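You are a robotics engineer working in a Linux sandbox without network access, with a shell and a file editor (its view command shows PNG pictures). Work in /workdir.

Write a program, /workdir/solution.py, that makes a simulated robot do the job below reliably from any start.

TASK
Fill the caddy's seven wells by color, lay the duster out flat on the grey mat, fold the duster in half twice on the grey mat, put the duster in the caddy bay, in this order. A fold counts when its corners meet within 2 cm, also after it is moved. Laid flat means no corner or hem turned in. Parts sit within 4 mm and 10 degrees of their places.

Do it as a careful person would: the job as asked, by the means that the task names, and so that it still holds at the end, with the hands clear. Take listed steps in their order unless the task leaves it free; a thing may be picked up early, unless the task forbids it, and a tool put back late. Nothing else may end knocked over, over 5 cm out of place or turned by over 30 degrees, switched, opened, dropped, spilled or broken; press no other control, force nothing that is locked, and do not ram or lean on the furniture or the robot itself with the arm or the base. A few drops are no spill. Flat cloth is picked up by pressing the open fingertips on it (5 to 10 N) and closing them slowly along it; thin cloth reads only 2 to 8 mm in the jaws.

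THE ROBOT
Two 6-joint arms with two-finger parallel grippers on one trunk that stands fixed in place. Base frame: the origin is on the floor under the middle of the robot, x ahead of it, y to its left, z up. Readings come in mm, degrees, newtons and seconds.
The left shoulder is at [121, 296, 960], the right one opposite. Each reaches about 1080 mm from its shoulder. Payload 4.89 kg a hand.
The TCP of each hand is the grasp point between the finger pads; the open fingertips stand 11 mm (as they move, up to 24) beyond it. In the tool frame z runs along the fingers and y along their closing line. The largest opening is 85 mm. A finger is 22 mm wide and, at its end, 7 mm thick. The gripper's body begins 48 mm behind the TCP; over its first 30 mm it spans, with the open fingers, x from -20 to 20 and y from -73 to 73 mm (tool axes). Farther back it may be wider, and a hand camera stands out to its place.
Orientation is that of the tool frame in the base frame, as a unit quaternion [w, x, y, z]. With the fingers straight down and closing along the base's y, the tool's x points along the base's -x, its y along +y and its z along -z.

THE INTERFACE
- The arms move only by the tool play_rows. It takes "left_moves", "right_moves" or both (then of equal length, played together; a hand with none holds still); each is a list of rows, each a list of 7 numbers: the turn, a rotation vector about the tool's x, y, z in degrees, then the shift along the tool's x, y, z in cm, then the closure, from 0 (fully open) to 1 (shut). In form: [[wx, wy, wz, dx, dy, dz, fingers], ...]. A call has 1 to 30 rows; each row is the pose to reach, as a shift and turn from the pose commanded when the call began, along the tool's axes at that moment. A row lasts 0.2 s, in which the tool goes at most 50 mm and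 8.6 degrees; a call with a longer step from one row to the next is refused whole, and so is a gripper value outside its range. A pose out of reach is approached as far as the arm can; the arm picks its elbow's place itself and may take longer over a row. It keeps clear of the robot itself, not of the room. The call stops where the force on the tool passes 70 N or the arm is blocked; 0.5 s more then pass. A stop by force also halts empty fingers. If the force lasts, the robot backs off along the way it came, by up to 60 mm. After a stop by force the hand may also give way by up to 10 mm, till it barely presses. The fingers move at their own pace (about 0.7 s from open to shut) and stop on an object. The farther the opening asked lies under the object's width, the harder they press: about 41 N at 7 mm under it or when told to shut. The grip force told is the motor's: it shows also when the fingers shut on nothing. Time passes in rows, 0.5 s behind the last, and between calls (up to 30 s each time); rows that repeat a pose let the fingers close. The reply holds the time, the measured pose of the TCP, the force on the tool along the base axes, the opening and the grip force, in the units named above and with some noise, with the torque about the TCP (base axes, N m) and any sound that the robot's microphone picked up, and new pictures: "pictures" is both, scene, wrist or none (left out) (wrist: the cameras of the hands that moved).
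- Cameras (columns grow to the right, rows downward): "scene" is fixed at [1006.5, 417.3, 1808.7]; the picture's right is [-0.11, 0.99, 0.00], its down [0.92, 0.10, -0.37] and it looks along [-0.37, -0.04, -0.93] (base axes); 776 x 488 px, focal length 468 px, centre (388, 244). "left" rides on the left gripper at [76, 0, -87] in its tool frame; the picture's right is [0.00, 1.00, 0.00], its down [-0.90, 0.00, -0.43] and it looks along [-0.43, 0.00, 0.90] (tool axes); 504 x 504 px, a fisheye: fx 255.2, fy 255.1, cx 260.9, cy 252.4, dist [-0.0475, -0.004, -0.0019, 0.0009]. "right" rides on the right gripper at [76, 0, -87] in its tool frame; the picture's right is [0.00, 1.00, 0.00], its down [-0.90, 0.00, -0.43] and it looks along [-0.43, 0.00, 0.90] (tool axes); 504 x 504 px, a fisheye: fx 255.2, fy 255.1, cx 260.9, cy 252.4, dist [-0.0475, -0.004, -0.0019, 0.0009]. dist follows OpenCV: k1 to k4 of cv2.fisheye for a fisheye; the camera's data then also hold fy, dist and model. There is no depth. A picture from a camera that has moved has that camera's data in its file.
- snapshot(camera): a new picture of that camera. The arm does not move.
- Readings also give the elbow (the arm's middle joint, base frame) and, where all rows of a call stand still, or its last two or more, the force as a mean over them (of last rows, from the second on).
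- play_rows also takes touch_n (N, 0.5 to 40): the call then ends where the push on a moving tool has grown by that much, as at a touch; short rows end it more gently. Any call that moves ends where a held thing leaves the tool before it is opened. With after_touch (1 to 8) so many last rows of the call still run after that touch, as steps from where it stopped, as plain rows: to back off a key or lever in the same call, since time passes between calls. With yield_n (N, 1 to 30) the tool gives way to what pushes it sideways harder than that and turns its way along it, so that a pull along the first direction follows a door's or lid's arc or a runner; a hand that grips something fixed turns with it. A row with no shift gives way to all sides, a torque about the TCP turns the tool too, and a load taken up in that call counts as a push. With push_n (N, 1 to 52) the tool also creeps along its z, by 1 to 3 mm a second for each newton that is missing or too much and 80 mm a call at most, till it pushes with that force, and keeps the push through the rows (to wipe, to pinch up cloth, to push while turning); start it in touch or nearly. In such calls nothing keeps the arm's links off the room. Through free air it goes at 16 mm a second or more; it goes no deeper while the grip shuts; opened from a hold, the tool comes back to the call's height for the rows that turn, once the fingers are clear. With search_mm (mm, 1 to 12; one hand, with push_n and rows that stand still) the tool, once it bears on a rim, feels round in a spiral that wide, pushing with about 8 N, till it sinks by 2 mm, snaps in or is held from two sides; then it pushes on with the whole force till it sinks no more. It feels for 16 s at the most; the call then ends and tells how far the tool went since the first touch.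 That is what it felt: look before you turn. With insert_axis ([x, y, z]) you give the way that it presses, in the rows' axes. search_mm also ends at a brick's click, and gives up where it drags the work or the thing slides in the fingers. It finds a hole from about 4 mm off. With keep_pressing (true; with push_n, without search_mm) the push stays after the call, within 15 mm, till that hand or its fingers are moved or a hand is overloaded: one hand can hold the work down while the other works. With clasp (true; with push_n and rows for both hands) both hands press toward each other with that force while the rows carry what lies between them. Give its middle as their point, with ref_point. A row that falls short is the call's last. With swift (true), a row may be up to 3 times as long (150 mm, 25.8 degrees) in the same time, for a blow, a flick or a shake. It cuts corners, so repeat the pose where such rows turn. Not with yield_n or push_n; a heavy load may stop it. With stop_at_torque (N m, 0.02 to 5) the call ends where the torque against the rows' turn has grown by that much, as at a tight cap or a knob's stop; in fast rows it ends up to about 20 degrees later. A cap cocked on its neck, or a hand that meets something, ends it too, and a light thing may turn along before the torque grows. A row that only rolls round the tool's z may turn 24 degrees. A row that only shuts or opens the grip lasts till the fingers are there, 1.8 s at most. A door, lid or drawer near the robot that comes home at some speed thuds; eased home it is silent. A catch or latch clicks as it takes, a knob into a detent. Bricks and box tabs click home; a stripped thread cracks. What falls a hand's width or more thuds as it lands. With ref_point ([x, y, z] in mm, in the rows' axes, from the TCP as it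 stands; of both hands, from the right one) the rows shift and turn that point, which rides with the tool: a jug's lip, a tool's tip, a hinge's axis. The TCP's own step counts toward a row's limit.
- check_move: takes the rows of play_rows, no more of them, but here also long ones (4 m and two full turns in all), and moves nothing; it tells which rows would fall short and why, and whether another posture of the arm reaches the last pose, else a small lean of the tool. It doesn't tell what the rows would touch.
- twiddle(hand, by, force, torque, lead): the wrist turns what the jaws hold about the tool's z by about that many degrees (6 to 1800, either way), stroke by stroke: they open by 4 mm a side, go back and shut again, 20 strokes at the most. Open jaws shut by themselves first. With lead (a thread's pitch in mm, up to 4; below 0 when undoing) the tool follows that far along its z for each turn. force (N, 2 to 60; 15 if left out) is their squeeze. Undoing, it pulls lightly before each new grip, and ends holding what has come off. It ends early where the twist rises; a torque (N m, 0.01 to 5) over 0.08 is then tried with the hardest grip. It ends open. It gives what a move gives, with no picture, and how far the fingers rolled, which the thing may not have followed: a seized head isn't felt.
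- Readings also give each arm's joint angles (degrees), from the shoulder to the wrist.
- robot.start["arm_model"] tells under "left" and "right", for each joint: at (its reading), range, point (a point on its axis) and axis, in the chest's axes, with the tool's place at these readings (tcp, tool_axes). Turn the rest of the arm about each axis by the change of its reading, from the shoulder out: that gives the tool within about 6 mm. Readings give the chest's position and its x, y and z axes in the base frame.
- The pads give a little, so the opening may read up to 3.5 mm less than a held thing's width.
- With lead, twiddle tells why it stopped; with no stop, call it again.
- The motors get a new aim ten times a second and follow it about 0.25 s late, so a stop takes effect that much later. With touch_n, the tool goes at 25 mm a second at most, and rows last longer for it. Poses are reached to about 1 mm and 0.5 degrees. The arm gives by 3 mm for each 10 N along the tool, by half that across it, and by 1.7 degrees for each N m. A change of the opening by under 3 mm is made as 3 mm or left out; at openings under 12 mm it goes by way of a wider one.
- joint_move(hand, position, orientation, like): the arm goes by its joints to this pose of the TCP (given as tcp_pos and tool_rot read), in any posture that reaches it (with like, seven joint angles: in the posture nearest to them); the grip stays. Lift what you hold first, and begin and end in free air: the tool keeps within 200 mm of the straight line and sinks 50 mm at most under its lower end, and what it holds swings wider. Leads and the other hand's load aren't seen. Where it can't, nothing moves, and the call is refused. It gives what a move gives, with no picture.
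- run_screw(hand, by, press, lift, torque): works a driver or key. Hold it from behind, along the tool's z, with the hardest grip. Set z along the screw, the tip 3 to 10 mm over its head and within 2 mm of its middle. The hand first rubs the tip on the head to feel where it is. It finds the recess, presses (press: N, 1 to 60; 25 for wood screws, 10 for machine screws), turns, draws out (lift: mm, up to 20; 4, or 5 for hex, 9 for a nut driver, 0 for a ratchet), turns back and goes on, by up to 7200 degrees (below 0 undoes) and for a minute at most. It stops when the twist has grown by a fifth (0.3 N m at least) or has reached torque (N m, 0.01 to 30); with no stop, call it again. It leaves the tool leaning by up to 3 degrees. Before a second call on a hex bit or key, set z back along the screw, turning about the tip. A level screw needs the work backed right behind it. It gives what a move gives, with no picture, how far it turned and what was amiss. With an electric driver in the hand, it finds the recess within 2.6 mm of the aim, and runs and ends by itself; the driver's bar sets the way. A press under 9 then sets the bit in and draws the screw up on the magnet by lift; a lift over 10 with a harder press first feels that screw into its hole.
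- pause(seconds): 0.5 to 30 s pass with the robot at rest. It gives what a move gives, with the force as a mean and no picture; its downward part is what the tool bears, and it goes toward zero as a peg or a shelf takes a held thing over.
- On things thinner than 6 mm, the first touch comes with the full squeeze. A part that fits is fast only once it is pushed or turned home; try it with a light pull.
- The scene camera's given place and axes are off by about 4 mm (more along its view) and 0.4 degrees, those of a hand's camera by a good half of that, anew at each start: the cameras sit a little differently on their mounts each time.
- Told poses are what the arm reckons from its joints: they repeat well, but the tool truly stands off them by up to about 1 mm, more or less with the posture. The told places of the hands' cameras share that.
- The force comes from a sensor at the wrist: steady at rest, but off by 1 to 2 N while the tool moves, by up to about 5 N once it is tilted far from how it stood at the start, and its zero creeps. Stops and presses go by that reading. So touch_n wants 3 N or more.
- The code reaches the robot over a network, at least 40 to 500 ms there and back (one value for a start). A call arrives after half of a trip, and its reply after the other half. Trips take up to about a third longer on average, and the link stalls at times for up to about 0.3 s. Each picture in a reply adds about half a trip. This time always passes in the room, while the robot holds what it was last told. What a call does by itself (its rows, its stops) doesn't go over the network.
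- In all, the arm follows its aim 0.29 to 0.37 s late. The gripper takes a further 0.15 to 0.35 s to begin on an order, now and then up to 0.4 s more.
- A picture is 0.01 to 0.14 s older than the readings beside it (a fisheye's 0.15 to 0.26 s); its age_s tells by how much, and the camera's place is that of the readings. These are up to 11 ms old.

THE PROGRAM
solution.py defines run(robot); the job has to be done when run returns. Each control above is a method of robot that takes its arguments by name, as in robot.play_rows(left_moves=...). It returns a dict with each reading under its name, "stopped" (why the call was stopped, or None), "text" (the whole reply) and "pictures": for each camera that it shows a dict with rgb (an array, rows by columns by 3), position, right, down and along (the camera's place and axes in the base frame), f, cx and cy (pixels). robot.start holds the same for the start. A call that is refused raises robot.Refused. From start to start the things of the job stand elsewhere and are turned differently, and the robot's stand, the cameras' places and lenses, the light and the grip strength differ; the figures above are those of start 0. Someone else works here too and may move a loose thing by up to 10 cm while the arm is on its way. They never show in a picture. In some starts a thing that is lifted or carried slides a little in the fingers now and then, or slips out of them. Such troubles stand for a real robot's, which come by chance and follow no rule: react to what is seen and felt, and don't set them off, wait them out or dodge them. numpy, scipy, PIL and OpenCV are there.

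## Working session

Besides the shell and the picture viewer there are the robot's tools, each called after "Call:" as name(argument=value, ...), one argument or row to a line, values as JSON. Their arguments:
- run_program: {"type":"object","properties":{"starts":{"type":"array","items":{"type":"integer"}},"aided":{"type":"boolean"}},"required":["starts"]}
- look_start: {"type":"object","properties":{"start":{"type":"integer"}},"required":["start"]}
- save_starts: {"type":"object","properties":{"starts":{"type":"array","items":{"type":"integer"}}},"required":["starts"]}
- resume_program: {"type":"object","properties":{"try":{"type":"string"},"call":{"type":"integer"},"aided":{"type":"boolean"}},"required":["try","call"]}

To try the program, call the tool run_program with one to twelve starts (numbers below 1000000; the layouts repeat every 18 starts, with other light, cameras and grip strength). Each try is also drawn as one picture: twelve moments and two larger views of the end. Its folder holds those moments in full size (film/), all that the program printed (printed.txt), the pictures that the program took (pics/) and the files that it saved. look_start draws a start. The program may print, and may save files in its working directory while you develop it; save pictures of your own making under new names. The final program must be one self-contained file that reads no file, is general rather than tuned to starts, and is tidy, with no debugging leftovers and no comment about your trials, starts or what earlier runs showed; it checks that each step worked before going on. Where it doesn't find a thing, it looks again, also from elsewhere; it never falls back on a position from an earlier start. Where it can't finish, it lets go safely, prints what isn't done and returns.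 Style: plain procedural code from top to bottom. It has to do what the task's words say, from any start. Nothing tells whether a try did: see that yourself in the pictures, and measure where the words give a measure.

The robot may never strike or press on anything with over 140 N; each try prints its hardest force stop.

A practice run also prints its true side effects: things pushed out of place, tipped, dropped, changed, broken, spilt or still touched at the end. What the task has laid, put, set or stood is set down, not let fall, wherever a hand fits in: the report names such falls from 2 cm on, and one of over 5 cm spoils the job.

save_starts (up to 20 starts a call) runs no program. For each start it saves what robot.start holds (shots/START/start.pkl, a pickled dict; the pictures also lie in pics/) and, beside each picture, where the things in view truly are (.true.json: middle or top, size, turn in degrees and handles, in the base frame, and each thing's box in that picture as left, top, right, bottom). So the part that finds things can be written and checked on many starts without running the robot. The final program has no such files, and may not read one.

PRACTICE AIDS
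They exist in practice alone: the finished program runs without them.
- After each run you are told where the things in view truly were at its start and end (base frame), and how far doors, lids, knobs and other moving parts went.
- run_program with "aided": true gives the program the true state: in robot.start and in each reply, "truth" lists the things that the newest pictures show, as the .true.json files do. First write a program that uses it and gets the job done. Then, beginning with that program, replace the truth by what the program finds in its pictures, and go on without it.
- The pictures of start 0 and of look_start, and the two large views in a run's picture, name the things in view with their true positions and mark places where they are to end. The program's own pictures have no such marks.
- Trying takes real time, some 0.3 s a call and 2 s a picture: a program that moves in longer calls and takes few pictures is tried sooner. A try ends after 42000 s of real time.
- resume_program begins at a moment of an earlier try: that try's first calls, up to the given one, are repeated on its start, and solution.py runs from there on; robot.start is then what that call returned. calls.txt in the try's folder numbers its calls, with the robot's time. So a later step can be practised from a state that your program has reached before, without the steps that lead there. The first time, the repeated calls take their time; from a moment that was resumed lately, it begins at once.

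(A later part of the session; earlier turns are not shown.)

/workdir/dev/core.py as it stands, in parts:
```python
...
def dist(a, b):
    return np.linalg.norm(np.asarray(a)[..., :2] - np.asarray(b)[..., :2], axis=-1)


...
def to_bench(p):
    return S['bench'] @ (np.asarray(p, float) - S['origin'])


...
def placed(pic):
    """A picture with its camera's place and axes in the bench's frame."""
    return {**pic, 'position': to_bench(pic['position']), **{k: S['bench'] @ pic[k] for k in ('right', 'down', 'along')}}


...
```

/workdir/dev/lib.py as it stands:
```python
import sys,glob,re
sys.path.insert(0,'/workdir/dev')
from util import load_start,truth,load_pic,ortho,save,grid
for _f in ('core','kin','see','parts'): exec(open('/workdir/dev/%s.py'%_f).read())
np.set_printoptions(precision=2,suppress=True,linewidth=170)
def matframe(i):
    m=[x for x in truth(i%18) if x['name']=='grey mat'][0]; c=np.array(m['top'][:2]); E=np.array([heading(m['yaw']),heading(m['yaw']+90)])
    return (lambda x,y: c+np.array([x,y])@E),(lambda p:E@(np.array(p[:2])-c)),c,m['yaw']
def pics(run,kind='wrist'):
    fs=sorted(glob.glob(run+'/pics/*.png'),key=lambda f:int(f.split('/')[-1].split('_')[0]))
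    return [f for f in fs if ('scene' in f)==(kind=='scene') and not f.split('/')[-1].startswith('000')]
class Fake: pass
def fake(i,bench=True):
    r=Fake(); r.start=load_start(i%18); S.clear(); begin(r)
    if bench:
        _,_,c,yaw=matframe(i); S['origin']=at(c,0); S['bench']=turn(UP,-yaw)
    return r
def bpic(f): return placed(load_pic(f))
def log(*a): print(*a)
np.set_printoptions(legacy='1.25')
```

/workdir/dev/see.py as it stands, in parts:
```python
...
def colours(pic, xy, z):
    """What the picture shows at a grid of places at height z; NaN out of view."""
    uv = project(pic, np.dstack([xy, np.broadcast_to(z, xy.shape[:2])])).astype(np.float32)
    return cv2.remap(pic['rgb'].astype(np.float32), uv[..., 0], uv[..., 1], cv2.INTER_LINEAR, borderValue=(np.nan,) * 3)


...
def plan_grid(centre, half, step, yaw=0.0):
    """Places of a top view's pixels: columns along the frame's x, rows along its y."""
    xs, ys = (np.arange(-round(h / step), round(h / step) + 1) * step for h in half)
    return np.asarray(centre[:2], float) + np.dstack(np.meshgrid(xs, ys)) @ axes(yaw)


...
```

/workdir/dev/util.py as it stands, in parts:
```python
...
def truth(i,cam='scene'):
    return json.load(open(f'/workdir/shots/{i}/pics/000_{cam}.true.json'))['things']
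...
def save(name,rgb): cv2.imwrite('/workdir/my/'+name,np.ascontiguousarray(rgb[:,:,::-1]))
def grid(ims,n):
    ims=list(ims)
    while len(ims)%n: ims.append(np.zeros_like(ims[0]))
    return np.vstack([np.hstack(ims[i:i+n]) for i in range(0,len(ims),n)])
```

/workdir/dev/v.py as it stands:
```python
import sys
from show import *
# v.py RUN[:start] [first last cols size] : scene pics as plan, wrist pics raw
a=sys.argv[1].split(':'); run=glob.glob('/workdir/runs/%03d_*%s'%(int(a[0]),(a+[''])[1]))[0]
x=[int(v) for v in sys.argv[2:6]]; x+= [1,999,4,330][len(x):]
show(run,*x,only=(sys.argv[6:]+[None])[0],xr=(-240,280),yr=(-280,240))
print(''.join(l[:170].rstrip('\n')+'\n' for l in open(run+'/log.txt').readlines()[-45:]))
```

```bash
cd /workdir; cat dev/parts.py
```

```text
# ---------------------------------------------------------------- the caddy

POT, STICK = 19.5, 9.5                     # radii
PART_HEIGHT = {POT: 52.0, STICK: 50.0}
DECK, RIM, WELL_FLOOR = 740.0, 745.0, 726.0
WELLS = [(POT, np.array([x, 41.0])) for x in (-68.0, 0.0, 68.0)] + [(STICK, np.array([x, -23.0])) for x in (-75.0, -25.0, 25.0, 75.0)]
LABEL_GAP = {POT: 32.3, STICK: 23.0}       # from a well toward the bay
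DECK_HALF = np.array([99.0, 68.0])
BAY = np.array([0.0, -154.0])              # places on the caddy are told from the middle of its deck
LIFT = 64.0                                # carries a part over the others


def on_caddy(spot):
    centre, yaw = S['caddy']
    return centre + spot @ axes(yaw)


def over_caddy(places, spare=0.0):
    centre, yaw = S['caddy']
    local = (places - centre) @ axes(yaw).T
    return (abs(local[..., 0]) < DECK_HALF[0] + spare) & (local[..., 1] < DECK_HALF[1] + spare) & (local[..., 1] > BAY[1] - DECK_HALF[0] - spare)


def near_wells(spare):
    grid = plan_grid((0, 0), DECK_HALF, 2.5)
    return np.any([dist(grid, spot) < radius + spare for radius, spot in WELLS], axis=0)


def find_caddy(pic, centre, half):
    """Score, middle and turn of the deck: by its empty wells at first, later by its labels and grain."""
    grid = plan_grid(centre, half, 2.5)
    pattern = S.get('deck', contrast(np.where(near_wells(0.5), 25.0, 120.0)[..., None], 5.0))
    field = contrast(colours(pic, grid, DECK), 5.0)
    yaw = best_match(field, grid, pattern, np.arange(0, 360, 5))[2]
    return best_match(field, grid, pattern, yaw + np.arange(-4, 5))


def sight_caddy(hand):
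    """Finds the caddy with the hand's camera, looking round its last known place."""
    for shift in [(0.0, 0.0), (-60.0, 0.0), (0.0, 80.0), (0.0, -80.0), (-160.0, 0.0)]:
        spot = S['caddy'][0] + shift
        pic = look_from(hand, spot, 1000.0)
        score, centre, yaw = find_caddy(without_hand(pic), spot, (240.0, 240.0))
        log('sight_caddy', round(score, 2), centre, yaw) #DBG
        if score > 0.4:
            S['caddy'] = centre, yaw
            if dist(centre, spot) < 75.0:
                return pic
    raise Trouble('the caddy is not to be seen')


def read_caddy(hand):
    """Measures the empty deck, corrects the camera's place along its view by the deck's size, and reads the labels' colours."""
    for attempt in range(6):
        pic = sight_caddy(hand)
        rings = [fit_ring(pic, on_caddy(spot), DECK, radius + 0.5, 5.0) for radius, spot in WELLS]
        good = [(ring[0], spot) for ring, (_, spot) in zip(rings, WELLS) if ring[2] > 0.65]
        if len(good) < 4:
            S['caddy'] = S['caddy'][0] + 30.0 * heading(120.0 * attempt), S['caddy'][1]
            continue
        seen, drawn = (np.array([complex(*g[k]) for g in good]) for k in (0, 1))
        scale, shift = np.polyfit(drawn, seen, 1)
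        S['caddy'] = centre, yaw = np.array([shift.real, shift.imag]), np.degrees(np.angle(scale))
        too_high = (pic['position'][2] - DECK) * (1.0 - 1.0 / abs(scale))
        S['lens_shift'][hand][2] -= too_high / pic['along'][2]
        log('read_caddy', len(good), centre, round(yaw, 2), round(too_high, 1)) #DBG
        if abs(too_high) < 1.0:
            break
    else:
        raise Trouble('the wells are not to be made out')
    S['deck'] = contrast(colours(pic, plan_grid(centre, DECK_HALF, 2.5, yaw), DECK), 5.0) * ~near_wells(7.0)
    borders = plan_grid((0, 0), (18.0, 6.5), 0.5)[[0, 1, -2, -1]]
    S['labels'] = [tone(np.nanmedian(colours(pic, on_caddy(spot - [0.0, LABEL_GAP[radius]] + borders), DECK), axis=(0, 1))) for radius, spot in WELLS]
    log('labels', (np.exp(S['labels']) - 25).round().astype(int).tolist()) #DBG


def label_gap(tones, k):
    return 1.5 * np.percentile(colour_gap(tones, S['labels'][k], 0.17), 35)


def matches(tones, k, allowance):
    """Whether some tones are those of well k's label rather than of another well of its size."""
    gaps = [label_gap(tones, j) if well[0] == WELLS[k][0] else np.inf for j, well in enumerate(WELLS)]
    log('  colour', k, np.round(gaps, 2)) #DBG
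    return gaps[k] <= min(gaps) + allowance and gaps[k] < 0.6


def top_tones(pic, xy, z, radius):
    return np.nan_to_num(tone(colours(pic, plan_grid(xy, (radius / 2, radius / 2), 1.0), z)))


def unfilled_wells(hand):
    pic = sight_caddy(hand)
    return {k for k, (radius, spot) in enumerate(WELLS)
            if not matches(top_tones(pic, on_caddy(spot), WELL_FLOOR + PART_HEIGHT[radius], radius), k, 0.15)}


# ---------------------------------------------------------------- finding the parts

def outline(pic, centre, axis, radius):
    """Points just inside and just outside a part's outline, as the camera casts it on the level of its middle."""
    side = unit(np.cross(axis, [0.3, 0.5, 0.8]))
    ring = radius * heading(np.arange(0.0, 360.0, 15.0)).T @ [side, np.cross(axis, side)]
    rays = centre - pic['position'] + np.concatenate([ring + axis * PART_HEIGHT[radius] / 2, ring - axis * PART_HEIGHT[radius] / 2])
    cast = rays[:, :2] / rays[:, 2:] * (centre - pic['position'])[2] + (pic['position'] - centre)[:2]
    hull = cv2.convexHull(np.float32(cast))[:, 0]
    hull = np.vstack([hull, hull[:1]])
    run = np.r_[0.0, np.cumsum(dist(hull[1:], hull[:-1]))]
    points = np.column_stack([np.interp(np.arange(32) / 32 * run[-1], run, c) for c in hull.T])
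    outward = (np.roll(points, -1, 0) - np.roll(points, 1, 0))[:, ::-1] * [1.0, -1.0]
    outward /= np.linalg.norm(outward, axis=1, keepdims=True)
    return np.concatenate([points - 3.0 * outward, points + 2.2 * outward, 0.4 * points[::2]])


def outline_fit(pic, spots, z, axis, radius):
    """How well a part's outline follows edges of the picture at each of some close places, and the tones inside it."""
    seen = tone(colours(pic, spots[:, None] + outline(pic, at(spots.mean(0), z), axis, radius), z))
    inner, outer = seen[:, :32], seen[:, 32:64]
    along = sum(np.minimum(colour_gap(side, np.roll(side, 1, 1)), colour_gap(side, np.roll(side, -1, 1))) for side in (inner, outer))
    edges = np.nan_to_num(np.maximum(colour_gap(inner, outer) - along, 0.0))
    return np.tanh(edges / 0.12).mean(1), np.nan_to_num(np.concatenate([inner, seen[:, 64:]], 1))


def find_parts(pic, centre, half, radius, lying, before=None):
    """Likely parts of one size in a stretch of the bench: fit, place, tones and the bearing of a lying one.
    What looks the same in an earlier picture counts for less."""
    z = TABLE + (radius if lying else PART_HEIGHT[radius] / 2)
    axis = lambda yaw: at(heading(yaw), 0.0) if lying else UP
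    found = []
    for tile in plan_grid(centre, half, 39.0).reshape(-1, 2):
        spots = plan_grid(tile, (18.0, 18.0), 3.0).reshape(-1, 2)
        for yaw in range(0, 180, 15) if lying else [0]:
            fit = outline_fit(pic, spots, z, axis(yaw), radius)[0]
            found.append((fit.max(), spots[fit.argmax()], yaw))
    parts = []
    for rough, spot, yaw in sorted(found, key=lambda f: -f[0]):
        if rough > 0.4 and (spot < WALLS - radius + 8.0).all() and all(dist(spot, part[1]) > 1.5 * radius for part in parts):
            spots = plan_grid(spot, (4.0, 4.0), 1.0).reshape(-1, 2)
            fits = [(*outline_fit(pic, spots, z, axis(a), radius), a) for a in (yaw + np.arange(-10, 11, 2.5) if lying else [0])]
            fit, own, yaw = max(fits, key=lambda f: f[0].max())
            best = fit.argmax()
            stale = before is not None and np.median(abs(outline_fit(before, spots, z, axis(yaw), radius)[1] - own)[best].max(1)) < 0.1
            parts.append((float(fit[best]) - 0.4 * stale, spots[best], own[best], yaw))
    return parts


def place_parts(pic, spot, wanted, before, duds):
    """The likeliest place of each wanted part in a picture of the bench, and whether it has fallen over."""
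    taken = [on_caddy(well) for k, (_, well) in enumerate(WELLS) if k not in wanted]
    seen = []
    for radius in {WELLS[k][0] for k in wanted}:
        seen += [(radius, False, *part) for part in find_parts(pic, spot, (280.0, 240.0), radius, False) if not over_caddy(part[1])]
        if before:
            seen += [(radius, True, fit - 0.05 - 0.2 * over_caddy(xy), xy, own, yaw)
                     for fit, xy, own, yaw in find_parts(pic, spot, (240.0, 200.0), radius, True, before) if all(dist(xy, t) > 22.0 for t in taken)]
    cost = np.array([[label_gap(own, k) - fit if radius == WELLS[k][0] and all(j != k or dist(xy, dud) > 20.0 for j, dud in duds) else 9.0
                      for radius, _, fit, xy, own, _ in seen] + [-0.25] * len(wanted) for k in wanted])
    log('survey', len(seen), [(wanted[i], '|_'[seen[j][1]], seen[j][3].round().astype(int).tolist(), round(cost[i, j], 2), round(min([c for c, s in zip(cost[i], seen) if dist(s[3], seen[j][3]) > 30] + [0]), 2)) for i, j in zip(*linear_sum_assignment(cost)) if j < len(seen)]) #DBG
    return {wanted[i]: (seen[j][3], seen[j][1]) for i, j in zip(*linear_sum_assignment(cost)) if j < len(seen)}


def see_part(pic, k, xy):
    """Part k from close above: its place and, if it lies on its side, its bearing. None if it isn't there."""
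    radius = WELLS[k][0]
    top = TABLE + PART_HEIGHT[radius]
    spots = plan_grid(xy, (14.0, 14.0), 1.0).reshape(-1, 2)
    middle, size, clear = fit_ring(pic, spots[outline_fit(pic, spots, (TABLE + top) / 2, UP, radius)[0].argmax()], top, radius - 0.4, 2.5)
    log(' close', middle, round(size, 1), round(clear, 2)) #DBG
    if clear > 0.7 and abs(size - radius + 0.4) < 1.3 and matches(top_tones(pic, middle, top, radius), k, 0.05):
        return middle, None
    for fit, middle, own, yaw in sorted(find_parts(pic, xy, (0.0, 0.0), radius, True), key=lambda part: -part[0]):
        log(' lying', round(fit, 2), middle, yaw) #DBG
        if fit > 0.6 + 0.2 * over_caddy(middle) and matches(own, k, 0.1):
            return middle, yaw
    return None


# ---------------------------------------------------------------- handling the parts

def holding_pose(xy, top, R):
    """The TCP's place where the pads hold an upright part just under its top."""
    return at(xy, top - 8.0) - 10.0 * R[:, 2]


def finger_room(xy, yaw, half_width, others):
    """Least gap between the opened fingers at a part and its neighbours."""
    gap = 99.0
    for spot, size in others:
        along, across = axes(yaw) @ (spot - xy)
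        gap = min(gap, np.hypot(along - np.clip(along, -24.0, 12.0), max(abs(abs(across) - half_width - 13.0) - 5.0, 0.0)) - size)
    return gap


def grip_cost(free, gap):
    return max(0.0, 20.0 - free) + 100 * (free < 0) + 3 * max(0.0, 8.0 - gap) + 50 * (gap < 1)


def plan_carry(hand, k, xy, others, tilts=(35.0, 27.0, 43.0), sides=(True, False)):
    """Headings of the tool at the part and at its well, and the tilt that it keeps between them."""
    radius, well = WELLS[k][0], on_caddy(WELLS[k][1])
    plans = []
    for tilt in tilts:
        best = {}
        for at_well, spot in enumerate((xy, well)):
            for yaw in np.arange(0.0, 360.0, 6.0):
                R = reach_rot(yaw, tilt)
                p = holding_pose(spot, TABLE + PART_HEIGHT[radius], R)
                roll = posture(hand, p, R)[1]
                free = min(margin(hand, p + shift, R) for shift in (0.0 * UP, LIFT * UP - at_well * at(3 * radius * heading(yaw), 0.0)))
                cost = abs(abs(roll) - 140.0) / 10 + grip_cost(free, 99.0 if at_well else finger_room(xy, yaw, radius, others))
                best[at_well, roll > 0] = min(best.get((at_well, roll > 0), (np.inf, 0.0)), (cost, yaw))
        plans += [(best[0, side][0] + best[1, side][0] + abs(tilt - 35.0) / 2 + 6 * (not side), best[0, side][1], best[1, side][1], tilt) for side in sides]
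    log(' plan', k, np.round(min(plans), 1)) #DBG
    return min(plans)[1:]


def holds(hand, size):
    return abs(width(hand) - size) < 5.0


def set_down(hand, p, R, opening):
    """Lowers what the hand holds till it bears, lets go and rises."""
    move(hand, (at(p, pose(hand)[0][2]), R), (p + 22.0 * UP, R), speed=120.0)
    move(hand, (p - 6.0 * UP, R, None, 8), touch_n=4.0)
    move(hand, (None, None, opening, 4))
    move(hand, (p + LIFT * UP, R), speed=110.0)


def pick_part(hand, radius, xy, R):
    """Grips the standing part under the hand and lifts it over the others."""
    p = holding_pose(xy, TABLE + PART_HEIGHT[radius], R)
    move(hand, (p + 34.0 * UP, R, 2 * radius + 16.0))
    if move(hand, (p, R), touch_n=6.0):
        move(hand, (None, None, 0.0))
        if not holds(hand, 2 * radius):
            move(hand, (None, None, width(hand) + 12.0))
    move(hand, (p + LIFT * UP, R), speed=110.0)
    return S['opening'][hand] == 0.0 and holds(hand, 2 * radius)


def sight_well(hand, k, yaw, R):
    """Brings the held part up to well k and measures the well's middle; None if it isn't where it was."""
    radius, spot = WELLS[k]
    travel(hand, holding_pose(on_caddy(spot) - (10.0 + 2.6 * radius) * heading(yaw), TABLE + PART_HEIGHT[radius], R) + LIFT * UP, R, speed=160.0)
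    if not holds(hand, 2 * radius):
        return None
    well, size, clear = fit_ring(look(hand), on_caddy(spot), DECK, radius + 0.4, 5.0)
    log(' well', well - on_caddy(spot), round(size, 2), round(clear, 2)) #DBG
    if clear < 0.65 or abs(size - radius - 0.3) > 1.0:
        return None
    S['caddy'] = well - spot @ axes(S['caddy'][1]), S['caddy'][1]
    return well


def seat_part(hand, radius, well, yaw, R):
    """Lowers the held part into a well, trying round the aim where it meets the rim."""
    for shift in [(0.0, 0.0)] + [r * heading(yaw + a) for r in (1.2, 2.4) for a in (0, 180, 60, 240, 120, 300)]:
        p = holding_pose(well + shift, TABLE + PART_HEIGHT[radius], R)
        move(hand, (at(p, pose(hand)[0][2]), R), (at(p, min(pose(hand)[0][2], p[2] + RIM - TABLE + 12.0)), R), (None, None, None, 2), speed=120.0)
        if not holds(hand, 2 * radius):
            return False
        move(hand, (p + 2.0 * UP, R, None, 10), touch_n=4.0)
        foot = pose(hand)[0][2] - p[2] + TABLE
        log(' peck', np.round(shift, 1), round(foot, 1), width(hand)) #DBG
        if foot < RIM - 7.0 and holds(hand, 2 * radius):
            move(hand, (None, None, 2 * radius + 14.0, 3))
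            move(hand, (p + LIFT * UP, R), speed=110.0)
            return True
        move(hand, (pose(hand)[0] + 6.0 * UP, R))
    move(hand, (p + LIFT * UP, R), speed=110.0)
    return False


def lying_pose(xy, level, R, opening):
    """The TCP's place with the lowest corner of the pads just above the bench under a lying part."""
    corner = finger_length(opening) * R[:, 2] - 11.0 * np.clip(2.0 * R[2, 0], -1.0, 1.0) * R[:, 0]
    return at(xy - corner[:2], level + 1.5 - finger_length(opening) * R[2, 2] + 11.0 * abs(R[2, 0]))


def grip_lying(hand, xy, R, size, spare):
    """Feels down to whatever a lying part rests on, grips the part and lifts it."""
    p = lying_pose(xy, TABLE, R, size)
    travel(hand, p + 75.0 * UP, R, size + spare)
    move(hand, (p + 50.0 * UP, R))
    move(hand, (p - 8.0 * UP, R, None, 12), touch_n=4.0)
    move(hand, (pose(hand)[0] + 3.0 * UP, R))
    move(hand, (None, None, 0.0))
    move(hand, (pose(hand)[0] + 60.0 * UP, R), speed=100.0)
    return holds(hand, size)


def lid_end(pic, xy, yaw):
    """+1 if a lying pot's lid, which is wider than its body, points along `yaw`, else -1."""
    widths = []
    for end in (1.0, -1.0):
        grid = plan_grid(xy + 20.0 * end * heading(yaw), (2.5, POT + 5.0), 0.25, yaw)
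        profile = np.nan_to_num(np.sqrt(colours(pic, grid, MAT_TOP + POT))).mean(1)
        edge = np.linalg.norm(profile[6:] - profile[:-6], axis=1)
        widths.append(len(edge) - 40 + edge[-40:].argmax() - edge[:40].argmax())
    log(' lid', np.array(widths) / 4) #DBG
    return 1.0 if widths[0] >= widths[1] else -1.0


def plan_lying_grip(hand, radius, xy, yaw, others):
    """Turn from the part's bearing, tilt and width of a grip that fits beside the neighbours: across the part or by its ends."""
    if not over_caddy(xy):
        rim = plan_grid(on_caddy(BAY * 0.6), (100.0, 160.0), 10.0, S['caddy'][1])
        others = others + [(spot, 2.0) for spot in np.concatenate([rim[0], rim[-1], rim[:, 0], rim[:, -1]]) if dist(spot, xy) < 90.0]
    grips = []
    for square in (0.0, 90.0, 180.0, 270.0):
        size = PART_HEIGHT[radius] if square % 180 else 2 * radius
        for askew in (0.0, 12.0, -12.0, 22.0, -22.0):
            gap = finger_room(xy, yaw + square + askew, size / 2 + abs(askew) / 4, others)
            for tilt in np.arange(-24.0, 43.0, 6.0):
                R = reach_rot(yaw + square + askew, tilt)
                p = lying_pose(xy, TABLE, R, size)
                free = min(margin(hand, p, R), margin(hand, p + 75.0 * UP, R))
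                grips.append((grip_cost(free, gap) + abs(tilt) / 4 + abs(askew) / 2 + size / 8, square, askew, tilt, size))
    log(' lying grip', np.round(min(grips), 1)) #DBG
    return min(grips)[1:]


def stand_up(hand, k, xy, yaw, top_end, others):
    """Takes a fallen part to the mat and stands it up there; tells its place, or None if the fingers lost it."""
    radius = WELLS[k][0]
    square, askew, tilt, size = plan_lying_grip(hand, radius, xy, yaw, others)
    if not grip_lying(hand, xy, reach_rot(yaw + square + askew, tilt), size, 14.0 + abs(askew) / 2):
        return None
    spot = np.clip(shoulder(hand)[:2], -MAT_HALF + 130.0, MAT_HALF - 130.0)
    across = bearing(spot - shoulder(hand)[:2]) - 100.0
    roll = posture(hand, *pose(hand))[1]
    turns = [(a, reach_rot(a + square, tilt)) for a in (across, across + 180.0)]
    laid, R = min(turns, key=lambda t: abs(posture(hand, at(spot, 800.0), t[1])[1] - roll) + 999 * (margin(hand, at(spot, 800.0), t[1]) < 0))
    p = lying_pose(spot, MAT_TOP, R, size)
    travel(hand, at(p, max(pose(hand)[0][2], p[2] + 60.0)), R, speed=160.0)
    if not holds(hand, size):
        return None
    set_down(hand, p, R, size + 14.0)

    pic = look_from(hand, spot, 900.0, 85.0)
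    seen = see_part(pic, k, spot)
    if seen is None or seen[1] is None:
        return None
    xy, yaw = seen
    top_end = lid_end(pic, xy, yaw) if radius == POT else top_end * np.sign(heading(yaw) @ heading(laid))
    down = yaw + 90.0 + 90.0 * top_end
    R = reach_rot(down, 45.0)
    if not grip_lying(hand, xy - 4.0 * heading(down), R, 2 * radius, 14.0):
        return None
    middle = R.T @ (at(xy, MAT_TOP + radius + 60.0) - pose(hand)[0])
    R = reach_rot(down, -45.0)
    move(hand, (at(xy, MAT_TOP + PART_HEIGHT[radius] / 2 + 45.0) - R @ middle, R, None, 14))
    if not holds(hand, 2 * radius):
        return None
    set_down(hand, at(xy, MAT_TOP + PART_HEIGHT[radius] / 2) - R @ middle, R, 2 * radius + 20.0)
    return xy


def carry_to_well(hand, k, xy, R, well_yaw, tilt):
    """Takes a standing part to its well and seats it; where that fails, the hand ends empty."""
    radius = WELLS[k][0]
    if not pick_part(hand, radius, xy, R):
        return False
    if dbg_drop(hand, k): return False #DBG
    for _ in range(3):
        well = sight_well(hand, k, well_yaw, reach_rot(well_yaw, tilt))
        if well is not None or not holds(hand, 2 * radius):
            break
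        sight_caddy(hand)
        well_yaw = plan_carry(hand, k, xy, [], [tilt], [posture(hand, *pose(hand))[1] > 0])[1]
    if well is not None and seat_part(hand, radius, well, well_yaw, reach_rot(well_yaw, tilt)):
        return True
    if holds(hand, 2 * radius):
        travel(hand, holding_pose(xy, TABLE + PART_HEIGHT[radius], R) + LIFT * UP, R, speed=160.0)
        set_down(hand, holding_pose(xy, TABLE + PART_HEIGHT[radius], R), R, 2 * radius + 16.0)
    return False


def fill_wells(hand):
    true_up(hand, look_from(hand, S['caddy'][0], 1000.0, 0.0))
    read_caddy(hand)
    wanted, places, duds, fell_from, before = set(range(len(WELLS))), {}, [], {}, None
    between = (S['caddy'][0] + [MAT_HALF[0] - 60.0, MAT_HALF[1] + 60.0]) / 2
    views = [between + shift for shift in [(0, 0), (0, 0), (0, -200), (-220, -200), (120, 40), (-200, 0), (160, -220), (0, 60)] * 2]
    view = 0
    for _ in range(70):
        if not places:
            wanted = wanted or unfilled_wells(hand)
            if not wanted or view == len(views):
                break
            pic = without_hand(look_from(hand, views[view], 1090.0, 0.0))
            places = place_parts(pic, views[view], sorted(wanted), before, duds)
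            before, view = before or pic, view + 1
            continue
        k = min(places, key=lambda j: dist(places[j][0], shoulder(hand)) + 999 * places[j][1] * (1 - 2 * over_caddy(places[j][0])))
        radius, xy = WELLS[k][0], places.pop(k)[0]
        others = [(spot, 25.0 if fallen else WELLS[j][0]) for j, (spot, fallen) in places.items()]
        pick_yaw, well_yaw, tilt = plan_carry(hand, k, xy, others)
        R = reach_rot(pick_yaw, tilt)
        travel(hand, holding_pose(xy, TABLE + PART_HEIGHT[radius], R) + LIFT * UP, R, 2 * radius + 36.0)
        seen = see_part(look(hand), k, xy)
        if seen is None:
            duds.append((k, xy))
            continue
        xy, lying = seen
        if lying is None:
            dbg_part(xy, R) #DBG
            fell_from[k] = xy
            if carry_to_well(hand, k, xy, R, well_yaw, tilt):
                wanted.remove(k)
                view = 1
                continue
        else:
            stood = stand_up(hand, k, xy, lying, np.sign(heading(lying) @ (xy - fell_from.get(k, xy)) + 1e-6), others)
            if stood is not None:
                places[k] = stood, False
                dbg_parts() #DBG
                continue
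        duds = [(k, xy)] if lying is not None else []
        places, view = {}, 1
        log('LOST', k, pose(hand)[0], width(hand)); dbg_parts() #DBG
    if wanted:
        raise Trouble('%d of the wells are not filled' % len(wanted))
```

```bash
cd /workdir; cat dev/show.py dev/util.py dev/e3.py dev/old/aid.py | head -220; ls runs; ls shots
```

```text
import sys,glob,re
from util import *
# usage: show.py run matx maty yaw [first last]
def mat_of(run):
    i=int(re.search(r'start(\d+)',run).group(1))%18
    m=[x for x in truth(i) if x['name']=='grey mat'][0]
    return m['top'],m['yaw']
def show(run,a=1,b=999,n=4,size=380,only=None,xr=(-300,400),yr=(-350,350)):
    run=glob.glob(f'/workdir/runs/{int(run):03d}_*')[0] if str(run).isdigit() else run
    c,yaw=mat_of(run); ims=[]
    for f in sorted(glob.glob(run+'/pics/*.png'),key=lambda f:int(f.split('/')[-1].split('_')[0])):
        k=int(f.split('/')[-1].split('_')[0])
        if not a<=k<=b or (only and only not in f): continue
        p=load_pic(f)
        im=ortho(p,c,yaw,xr,yr,724,(xr[1]-xr[0])/size) if 'scene' in f else (p["rgb"][::-1,::-1][130:470,70:410] if p["down"][2]>0.7 else p["rgb"][10:350,90:430])
        im=cv2.resize(im,(size,size),interpolation=cv2.INTER_AREA)
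        cv2.putText(im,f.split('/')[-1][:-4],(4,16),0,0.5,(255,0,0),1); ims.append(im)
    save('a.png',grid(ims,n)); print(len(ims))
if __name__=='__main__':
    show(*[int(x) if x.isdigit() else x for x in sys.argv[1:]])
import json,pickle,numpy as np,cv2
def load_start(i):
    return pickle.load(open(f'/workdir/shots/{i}/start.pkl','rb'))
def truth(i,cam='scene'):
    return json.load(open(f'/workdir/shots/{i}/pics/000_{cam}.true.json'))['things']
def load_pic(path):
    p=json.load(open(path[:-4]+'.json'))
    for k in ('position','right','down','along','dist'):
        if k in p: p[k]=np.array(p[k],float)
    p['rgb']=cv2.imread(path)[:,:,::-1].copy()
    return p
def project(p,P):
    d=np.asarray(P,float)-p['position']
    x,y,z=d@p['right'],d@p['down'],d@p['along']
    if p.get('model')=='fisheye':
        r=np.hypot(x,y)+1e-9; t=np.arctan2(r,z); k=p['dist']
        td=t*(1+k[0]*t**2+k[1]*t**4+k[2]*t**6+k[3]*t**8)
        return np.stack([p['cx']+p['f']*td*x/r,p['cy']+p['fy']*td*y/r],-1)
    return np.stack([p['cx']+p['f']*x/z,p['cy']+p['f']*y/z],-1)
def ortho(p,c,yaw,xr,yr,z,res=1.0):
    xs=np.arange(xr[0],xr[1],res); ys=np.arange(yr[1],yr[0],-res)
    X,Y=np.meshgrid(xs,ys); a=np.radians(yaw)
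    P=np.stack([c[0]+np.cos(a)*X-np.sin(a)*Y,c[1]+np.sin(a)*X+np.cos(a)*Y,np.full_like(X,z,dtype=float)],-1)
    uv=project(p,P).astype(np.float32)
    return cv2.remap(p['rgb'],uv[...,0],uv[...,1],cv2.INTER_CUBIC)
def save(name,rgb): cv2.imwrite('/workdir/my/'+name,np.ascontiguousarray(rgb[:,:,::-1]))
def grid(ims,n):
    ims=list(ims)
    while len(ims)%n: ims.append(np.zeros_like(ims[0]))
    return np.vstack([np.hstack(ims[i:i+n]) for i in range(0,len(ims),n)])


def run(robot):
    begin(robot)
    centre,yaw,q=find_mat(placed(robot.start['pictures']['scene']))
    S['origin']=at(centre,0); S['bench']=turn(UP,-yaw)
    _,c,cy=find_caddy(placed(robot.start['pictures']['scene']),(0,50),(750,330))
    S['caddy']=c,cy
    hand=min(HANDS,key=lambda h:dist(shoulder(h),c))
    park('left' if hand=='right' else 'right')
    DROP.update([int(centre[0]*100)%3,3+int(centre[1]*100)%4])
    try:
        fill_wells(hand)
    except Trouble as e: print(e)
    dbg_parts()
    print(S['now']['clock'],time.time()-T0)

import time
def setup(robot,tag=None):
    begin(robot)
    for h in ('left','right'): S['grip'][h]=closure(width(h)) if width(h)>8 else 1.0
    global M,MY,toM
    T=robot.start.get('truth') or []
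    m=[x for x in T if x['name']=='grey mat']
    if not m:
        T=robot.snapshot(camera='scene')['truth']; m=[x for x in T if x['name']=='grey mat']
    m=m[0]
    c=np.array(m['top'][:2]); ex=heading(m['yaw']); ey=heading(m['yaw']+90); MY=m['yaw']
    M=lambda x,y,z: at(c+x*ex+y*ey,z)
    toM=lambda p: np.array([(np.array(p[:2])-c)@ex,(np.array(p[:2])-c)@ey]+list(p[2:]))
    S['t0']=time.time()
    return T
def duster(r):
    d=[x for x in r['truth'] if x['name']=='duster']
    return d[0] if d else None
def look(tag,cam='scene'):
    r=note(S['robot'].snapshot(camera=cam)); d=duster(r)
    if d is None: print(tag,'unseen'); return None
    C=np.array([toM(c) for c in d['own_corners']]); C[:,2]-=722
    print(tag,'t%d r%d'%(S['now']['clock'],time.time()-S['t0']),'w',width('left'),width('right'),' '.join('(%d,%d,%d)'%tuple(c.round()) for c in C),'top',d['top_z']-722,'open',d['lies_open'],flush=True)
    return C[:,:2]
def closure(w): return float(np.clip((85-w)/85,0,1))
def tipl(w): return float(np.interp(w,[0,20,42,60,85],[23.5,23.3,21.8,18.5,10.7]))
def tcp_for(tip,R,w=0):
    return tip-R[:,2]*tipl(w)+UP*11*abs(R[2,0])
def grip_rot(hand,tip,closing,spare=12):
    best=None
    for yaw in (closing+90,closing-90):
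        for tilt in range(-40,31,5):
            R=tool_rot(yaw,tilt)
            m,roll,_=posture(hand,tcp_for(tip,R),R)
            cost=abs(tilt)+abs(roll)/20+1000*(abs(roll)>165)+10*max(0,spare-m)
            if best is None or cost<best[0]: best=(cost,R,yaw,tilt)
    return best
def route(hand,p,R):
    """stops to p,R that keep the last joint inside its range"""
    p0,R0=pose(hand)
    r0,r1=posture(hand,p0,R0)[1],posture(hand,p,R)[1]
    if abs(r1-r0)<120: return [(p,R)]
    mid=(p0+p)/2; Rm=tool_rot(0,0); Rm=tool_rot((r0+r1)/2-posture(hand,mid,Rm)[1])
    return [(mid,Rm),(p,R)]
def park(h):
    b=S['arms'][h]['base']; a=MY+90+(40 if h=='left' else 0)
    p=at(b[:2]+420*heading(a),1050)
    p0,R0=pose(h)
    if np.linalg.norm(p0-p)>20: move(h,*route(h,p,tool_rot(a)))
def pinch(hand,tip,R,w=40,push=7,rows=8,quiet=False):
    g=closure(w); p=tcp_for(tip,R,w)
    move(hand,*[s+(g,) for s in route(hand,p+UP*70,R)],(p+UP*12,R,g,2))
    r=move(hand,(p-UP*6,R,g,4),touch_n=4)
    z0=pose(hand)[0][2]-p[2]
    r=move(hand,(None,None,g,2),(None,None,1.0,rows),(None,None,1.0,2),push_n=push)
    st=r['stopped']
    if st: r=move(hand,(None,None,1.0,3),push_n=push)
    if not quiet: print('  pinch touch %.1f end %.1f f %.1f w %.1f'%(z0,pose(hand)[0][2]-p[2],force(hand)[2],width(hand)),'STOP' if st else '')
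    return width(hand)>0.8
def both(stops,speed=150,**o):
    """stops: list of {hand:(p,R,g)} with optional 'n'"""
    cur={h:(*pose(h),S['grip'][h]) for h in ('left','right')}
    tr={h:[] for h in cur}
    for st in stops:
        nxt={};n=st.get('n',1)
        for h in cur:
            s=st.get(h,(None,None,None)); s=tuple(s)+(None,)*(3-len(s))
            nxt[h]=tuple(c if x is None else x for c,x in zip(cur[h],s))
            rv=Rotation.from_matrix(cur[h][1].T@nxt[h][1]).as_rotvec()
            n=max(n,int(np.ceil(np.linalg.norm(nxt[h][0]-cur[h][0])/(0.2*speed))),int(np.ceil(np.degrees(np.linalg.norm(rv))/8)))
        for h in cur:
            (p,R,g),(q,Q,k)=cur[h],nxt[h]; rv=Rotation.from_matrix(R.T@Q).as_rotvec()
            for t in np.arange(1,n+1)/n: tr[h].append((p+t*(q-p),R@Rotation.from_rotvec(t*rv).as_matrix(),g+t*(k-g)))
        cur=nxt
    return play(tr,**o)
H=('left','right')
def pinch2(tips,Rs,w=40,push=7,rows=8):
    g=closure(w); P={h:tcp_for(tips[h],Rs[h],w) for h in H}
    for h in H: move(h,*[s+(g,) for s in route(h,P[h]+UP*80,Rs[h])])
    both([{h:(P[h]+UP*15,Rs[h],g) for h in H},{**{h:(P[h]+UP*4,Rs[h],g) for h in H},'n':2}])
    r=both([{'n':6},{**{h:(None,None,1.0) for h in H},'n':rows},{'n':2}],push_n=push)
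    st=r['stopped']
    if st: both([{**{h:(None,None,1.0) for h in H},'n':1},{'n':3}],push_n=push)
    print('  pinch2',[(round(pose(h)[0][2]-P[h][2],1),force(h)[2],width(h)) for h in H],st)
def hold_rot(h,tip,closing,prev=None,spare=12):
    """least tilt at this place, same flip as prev"""
    best=None
    for yaw in (closing+90,closing-90):
        if prev is not None and tool_rot(yaw)[:,1]@prev[:,1]<0: continue
        for tilt in range(-40,31,5):
            R=tool_rot(yaw,tilt)
            m,roll,_=posture(h,tcp_for(tip,R),R)
            cost=abs(tilt)+abs(roll)/20+1000*(abs(roll)>168)+10*max(0,spare-m)
            if best is None or cost<best[0]: best=(cost,R,tilt)
    return best[1]
def carry(path,Rs,speed=120,n=None):
    """path: list of ({hand:tip}, closing bearing)"""
    st=[];Rs=dict(Rs)
    for tips,cl in path:
        Rs={h:hold_rot(h,tips[h],cl,Rs[h]) for h in H}
        st.append({h:(tcp_for(tips[h],Rs[h]),Rs[h]) for h in H})
    both(st,speed=speed)
    return Rs
def first_drag():
    C=look('start')
    park('left');park('right')
    h='right' if MY<-60 else 'left'
    c=C[3]+[25,-28]
    R=grip_rot(h,M(*c,720),MY+45)[1]
    pinch(h,M(*c,720),R,w=45)
    p=pose(h)[0]
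    move(h,(p+UP*50,None),(M(80,-60,800),None),(M(-70,20,790),None),(M(-90,35,750),None),(None,None,0.4,3),(M(-90,35,850),None),speed=120)
    park(h)
    return look('drag')
L=285
def W(v): return M(v[0],v[1],0)-M(0,0,0)
def wipe(hands,f,z,opn=34,go=42,cam=None):
    """open, then pass the rear finger over the hem at height z (absolute)"""
    g=closure(opn)
    both([{**{h:(None,None,g) for h in hands},'n':3},{'n':2}])
    if cam: look(' open',cam)
    P={h:pose(h)[0]+UP*(z-(pose(h)[0]-tcp_for(np.zeros(3),pose(h)[1],opn))[2]) for h in hands}
    both([{h:(P[h],None) for h in hands},{h:(P[h]+W(f)*go,None) for h in hands}],speed=50)
    if cam: look(' wiped',cam)
    both([{h:(P[h]+W(f)*go+UP*50-W(f)*10,None) for h in hands}])
    if cam: look(' off',cam)
def scoop(h,hem,f,bite=32,w=48,roll=4,push=7,rows=10,z=722,R0=None):
    """inner finger pins at `bite` from the hem; outer finger closes on it. hem,f in mat frame"""
    F=W(f); pin=M(*(hem+f*bite),z)
    R=hold_rot(h,pin,MY+bearing(f)) if R0 is None else R0
    R=turn(np.cross(UP,F),-roll)@R
    y=R[:,1]*np.sign(R[:,1]@F)
    def tcp(w): return pin+UP*2-y*w/2-R[:,2]*tipl(w)
    g=closure(w); p=tcp(w)
    move(h,*[s+(g,) for s in route(h,p+UP*70,R)],(p+UP*14,R,g,2))
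    move(h,(p-UP*8,R,g,4),touch_n=4)
    d=pose(h)[0]-p; z0=d[2]; d=UP*z0
    r=move(h,(None,None,g,3),*[(tcp(w*t)*[1,1,0]+UP*(p[2]+z0),R,closure(w*t)) for t in np.linspace(1,0,rows+1)[1:]],(None,None,1.0,2),push_n=push)
    print('  scoop touch %.1f end %.1f f %.1f w %.1f'%(z0,pose(h)[0][2]-tcp(0)[2],force(h)[2],width(h)),r['stopped'])
    return R
002_start1
003_start0
004_start1
005_start1
006_start1
007_start1
008_start0
008_start1
008_start2
008_start3
008_start4
008_start8
009_start2
009_start3
010_start2
010_start3
011_start3
012_start3
013_start3
014_start3
015_start3
016_start3
017_start0
017_start3
018_start0
018_start3
019_start0
019_start3
020_start19
020_start20
020_start22
020_start23
020_start25
020_start26
020_start28
020_start33
021_start0
021_start3
022_start0
022_start3
023_start3
024_start3
025_start1
025_start2
025_start5
025_start6
026_start11
026_start2
026_start3
026_start7
027_start3
028_start3
029_start3
030_start3
031_start3
032_start3
033_start3
034_start3
035_start3
036_start3
037_start3
038_start3
039_start3
040_start3
041_start3
042_start3
043_start3
044_start3
045_start3
046_start3
047_start3
048_start3
049_start3
050_start3
051_start3
052_start3
053_start3
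0
1
10
11
12
13
14
15
16
17
2
3
4
5
6
7
8
9
```

View /workdir/start0/pics/000_scene.png

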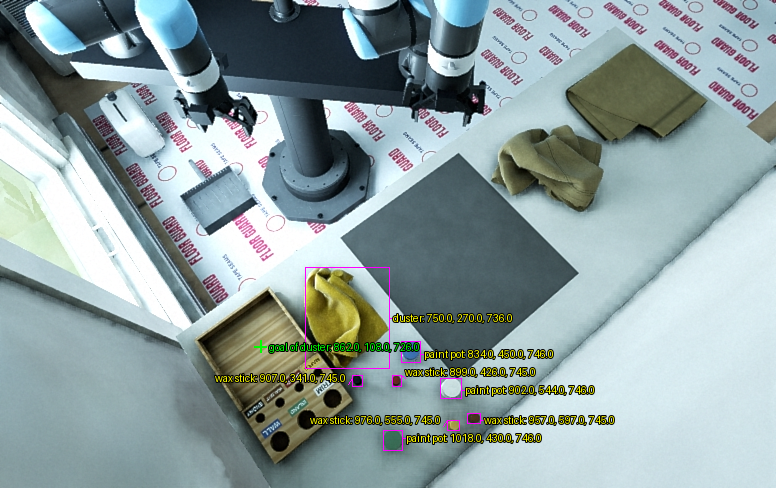

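```bash
cd /workdir/dev; tail -5 ../runs/053_start3/calls.txt | cut -c1-200; cat ../runs/049_start3/log.txt | cut -c1-170; sed -n '/^def run/,$p' ../runs/047_start3/solution.py; sed -n '/^def run/,$p' ../runs/049_start3/solution.py; cat ../runs/047_start3/log.txt | cut -c1-170; python3 v.py 49 1 999 4 330 >/dev/null
```

```text
106 221.4 s snapshot
107 224.9 s play_rows
108 225.1 s snapshot
109 229.1 s play_rows
110 229.3 s snapshot
 148 [-2.63 36.5 ]
 158   pinch [(1.7, 7.4, 8.0)]
 159 pinched w 8.0 2.9 (-116,-126,2) (111,-117,4) (117,-128,6) (-113,-133,3) top 29.0 open 0.43
 161 50 w 1.5 2.9 (-102,-122,3) (100,-112,4) (107,-122,8) (-100,-129,5) top 71.0 open 0.39
 164 165 w 1.5 2.9 (-108,-130,44) (-70,-130,53) (-79,-133,46) (-113,-139,45) top 187.0 open 0.12
 167 down w 1.5 2.9 (-47,-140,2) (-34,-126,0) (-48,-131,1) (-46,-148,3) top 37.0 open 0.24
 181 end w 30.4 30.0 (-48,-140,1) (-34,-126,0) (-49,-131,1) (-46,-148,2) top 22.0 open 0.27
def run(robot):
    setup(robot)
    f=heading(91.); N=np.array([0.9,-117.]); O=np.array([-2.6,34.5]); h='right'; g='left'
    R=tool_rot(bearing(f),30.)
    Ro=tool_rot(bearing(f)+180,0.)
    travel(h,tip_pose(at(N,722+25),R,56),R,56.)
    P=tip_pose(at(O-f*40,722),Ro,80)
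    travel(g,P+50*UP,Ro,80.); move(g,(P+20*UP,),(P+6*UP,None,None,3)); move(g,(None,None,None,6),push_n=5.)
    move(g,(pose(g)[0]+at(f*13,0),None,None,5),(None,None,None,2),push_n=5.)
    corners('slid',h); N=hem_at(snap(h),N,-f); log(N)
    Pn=tip_pose(at(N+f*(6+9.5),722),R,56.)
    move(h,(Pn+15*UP,R,56.),(Pn+6*UP,R,56.,3)); move(h,(None,None,None,6),push_n=8.)
    move(g,(P+at(-f*10,70),))
    corners('back',h)
    shut(h,10); corners('N shut',h)
    p=pose(h)[0]
    for z in (20,60,85,105):
        move(h,(p+at(f*(135-np.sqrt(135**2-z*z))*0.5,z),R,None,3),(None,None,None,2)); corners(z,h); snap(g)
def run(robot):
    setup(robot)
    f=heading(91.); N=np.array([0.9,-117.]); O=np.array([-2.6,34.5]); h='right'; g='left'
    R=tool_rot(bearing(f),30.)
    Ro=tool_rot(bearing(f)+180,0.)
    if width(h)<10:
        O=hem_at(look(g),O,f,730.); log(O)
        move(h,(pose(h)[0]-15*UP,))
        pinch({g:(O-f*12,Ro)},28.,8.)
        move(g,(pose(g)[0]+at(f*4,5),))
    else:
        travel(h,tip_pose(at(N,722+25),R,56),R,56.)
        pinch({g:(O-f*12+[2,0],Ro)},28.,8.); corners('O',h)
        move(g,(pose(g)[0]+at(f*8,5),None,None,3),(None,None,None,2))
        corners('slid',h); N=hem_at(snap(h),N,-f); log(N)
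        Pn=tip_pose(at(N+f*(6+9.5),722),R,56.)
        move(h,(Pn+15*UP,R,56.),(Pn+6*UP,R,56.,3)); move(h,(None,None,None,6),push_n=8.)
        shut(h,10); move(h,(pose(h)[0]+5*UP,))
    corners('pinched',h)
    finish2(h,g)
 128 slid w 79.6 56.0 (-144,-106,2) (142,-97,4) (152,-105,5) (-146,-111,2) top 38.0 open 0.49
 128 [   0.88 -116.  ]
 134 SHORT stopped in row 2 (left hand): the held thing left the tool; the comman []
 134 back w 80.8 56.4 (-144,-106,2) (141,-97,3) (152,-105,5) (-146,-111,2) top 15.0 open 0.5
 145 N shut w 80.8 2.9 (-116,-128,1) (111,-123,3) (117,-132,5) (-115,-133,1) top 27.0 open 0.46
 147 20 w 80.8 2.9 (-115,-129,2) (110,-123,5) (117,-132,8) (-113,-134,1) top 42.0 open 0.45
 149 60 w 80.8 2.9 (-91,-138,1) (85,-132,6) (96,-139,8) (-88,-142,1) top 87.0 open 0.41
 151 85 w 80.8 2.9 (-65,-139,4) (60,-133,12) (74,-140,10) (-62,-143,5) top 112.0 open 0.36
 153 SHORT  ['d out of reach, approached as far as the arm can: row 1 (row 1: the arm would meet the other arm; short by 8.0 mm and 0.0 degrees)']
 153 105 w 80.8 2.9 (-65,-139,4) (60,-133,12) (73,-140,10) (-62,-143,5) top 111.0 open 0.36
```

View /workdir/my/a.png

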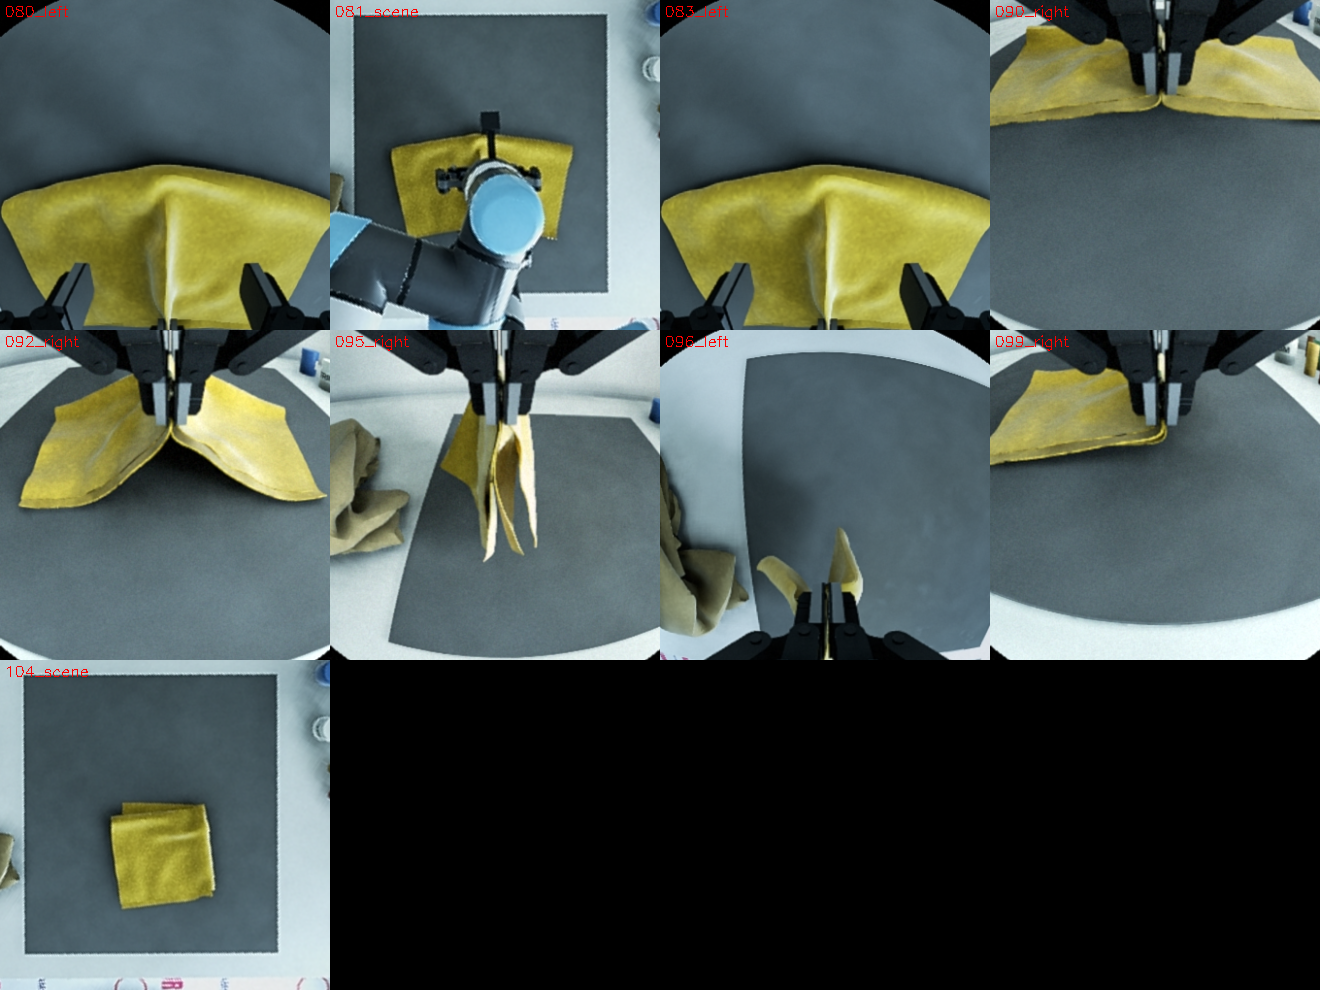

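```bash
cd /workdir/dev; cat > t1.py <<'E'
from lib import *
def yellow(rgb): return (rgb[...,:2].min(-1)-rgb[...,2])/(rgb[...,:2].max(-1)+20.)
ims=[]
for i in range(18):
    r=fake(i); pic=placed(r.start['pictures']['scene'])
    g=plan_grid((100,0),(600,300),3.0); im=np.nan_to_num(colours(pic,g,730.)); y=yellow(im)
    d=[x for x in truth(i) if x['name']=='duster'][0]; c=to_bench(d.get('centre',d.get('top')))
    m=dist(g,c)<50
    sh=(g[...,0]<-220)&(y>0.12); wood=dist(g,(508,-112))<70; mat=dist(g,(0,0))<150
    print(i,np.percentile(y[m],[5,50,95]),'shorts',np.percentile(y[sh],[50,98]) if sh.any() else '', 'wood',np.percentile(y[wood],[50,98]),'mat',np.median(y[mat]).round(2), np.median(im[m],0), np.median(im[wood],0))
    ims.append(im[::-1,150:].astype(np.uint8)[20:,30:170])
save('a.png',cv2.resize(grid(ims,6),None,fx=1.6,fy=1.6))
E
python3 t1.py
```

```text
0 [0.4  0.56 0.61] shorts [0.2  0.26] wood [0.23 0.27] mat -0.21 [144.12 134.43  46.01] [158.55 153.43 111.55]
1 [0.19 0.5  0.58] shorts [0.24 0.3 ] wood [0.22 0.27] mat -0.16 [113.39  96.59  27.84] [162.74 148.16 107.72]
2 [0.44 0.56 0.62] shorts [0.17 0.23] wood [0.21 0.27] mat -0.25 [160.09 153.54  49.97] [155.25 153.87 114.23]
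3 [0.27 0.52 0.6 ] shorts [0.17 0.24] wood [0.19 0.25] mat -0.24 [97.03 89.94 29.64] [152.59 149.88 115.01]
4 [0.26 0.55 0.62] shorts [0.21 0.29] wood [0.25 0.3 ] mat -0.2 [139.55 130.42  38.81] [145.98 140.09  98.85]
5 [0.39 0.54 0.59] shorts [0.2  0.26] wood [0.22 0.27] mat -0.22 [122.76 110.87  36.5 ] [142.01 132.83  95.76]
6 [0.25 0.56 0.64] shorts [0.15 0.21] wood [0.22 0.27] mat -0.26 [110.65 108.21  35.13] [152.27 151.57 111.59]
7 [0.29 0.56 0.64] shorts [0.15 0.22] wood [0.2  0.27] mat -0.28 [124.12 116.31  37.75] [176.87 176.93 135.15]
8 [0.29 0.54 0.62] shorts [0.2  0.27] wood [0.24 0.29] mat -0.2 [113.96 102.78  27.33] [150.87 142.25 100.26]
9 [0.32 0.54 0.61] shorts [0.18 0.25] wood [0.21 0.26] mat -0.23 [120.62 108.17  31.2 ] [164.79 159.32 119.47]
10 [-0.11  0.51  0.63] shorts [0.18 0.26] wood [0.23 0.29] mat -0.23 [104.23 102.94  38.7 ] [152.26 150.49 110.21]
11 [0.4  0.55 0.59] shorts [0.19 0.24] wood [0.21 0.26] mat -0.23 [137.69 127.04  40.4 ] [138.28 129.89  94.79]
12 [0.29 0.57 0.63] shorts [0.17 0.24] wood [0.21 0.27] mat -0.25 [125.12 118.57  37.67] [151.95 149.9  112.21]
13 [0.29 0.54 0.62] shorts [0.2  0.27] wood [0.22 0.28] mat -0.21 [176.69 166.58  61.45] [169.12 163.67 119.73]
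14 [0.32 0.51 0.61] shorts [0.17 0.23] wood [0.21 0.26] mat -0.24 [110.88 104.5   35.32] [140.54 135.43 100.5 ]
15 [0.39 0.57 0.63] shorts [0.18 0.25] wood [0.23 0.28] mat -0.23 [101.16  97.16  26.71] [134.42 131.9   94.92]
16 [0.43 0.55 0.59] shorts [0.18 0.24] wood [0.2  0.25] mat -0.23 [120.38 110.21  34.37] [140.52 134.24 100.66]
17 [0.45 0.57 0.6 ] shorts [0.2  0.25] wood [0.23 0.28] mat -0.21 [119.84 111.98  33.68] [119.91 113.16  80.16]
```

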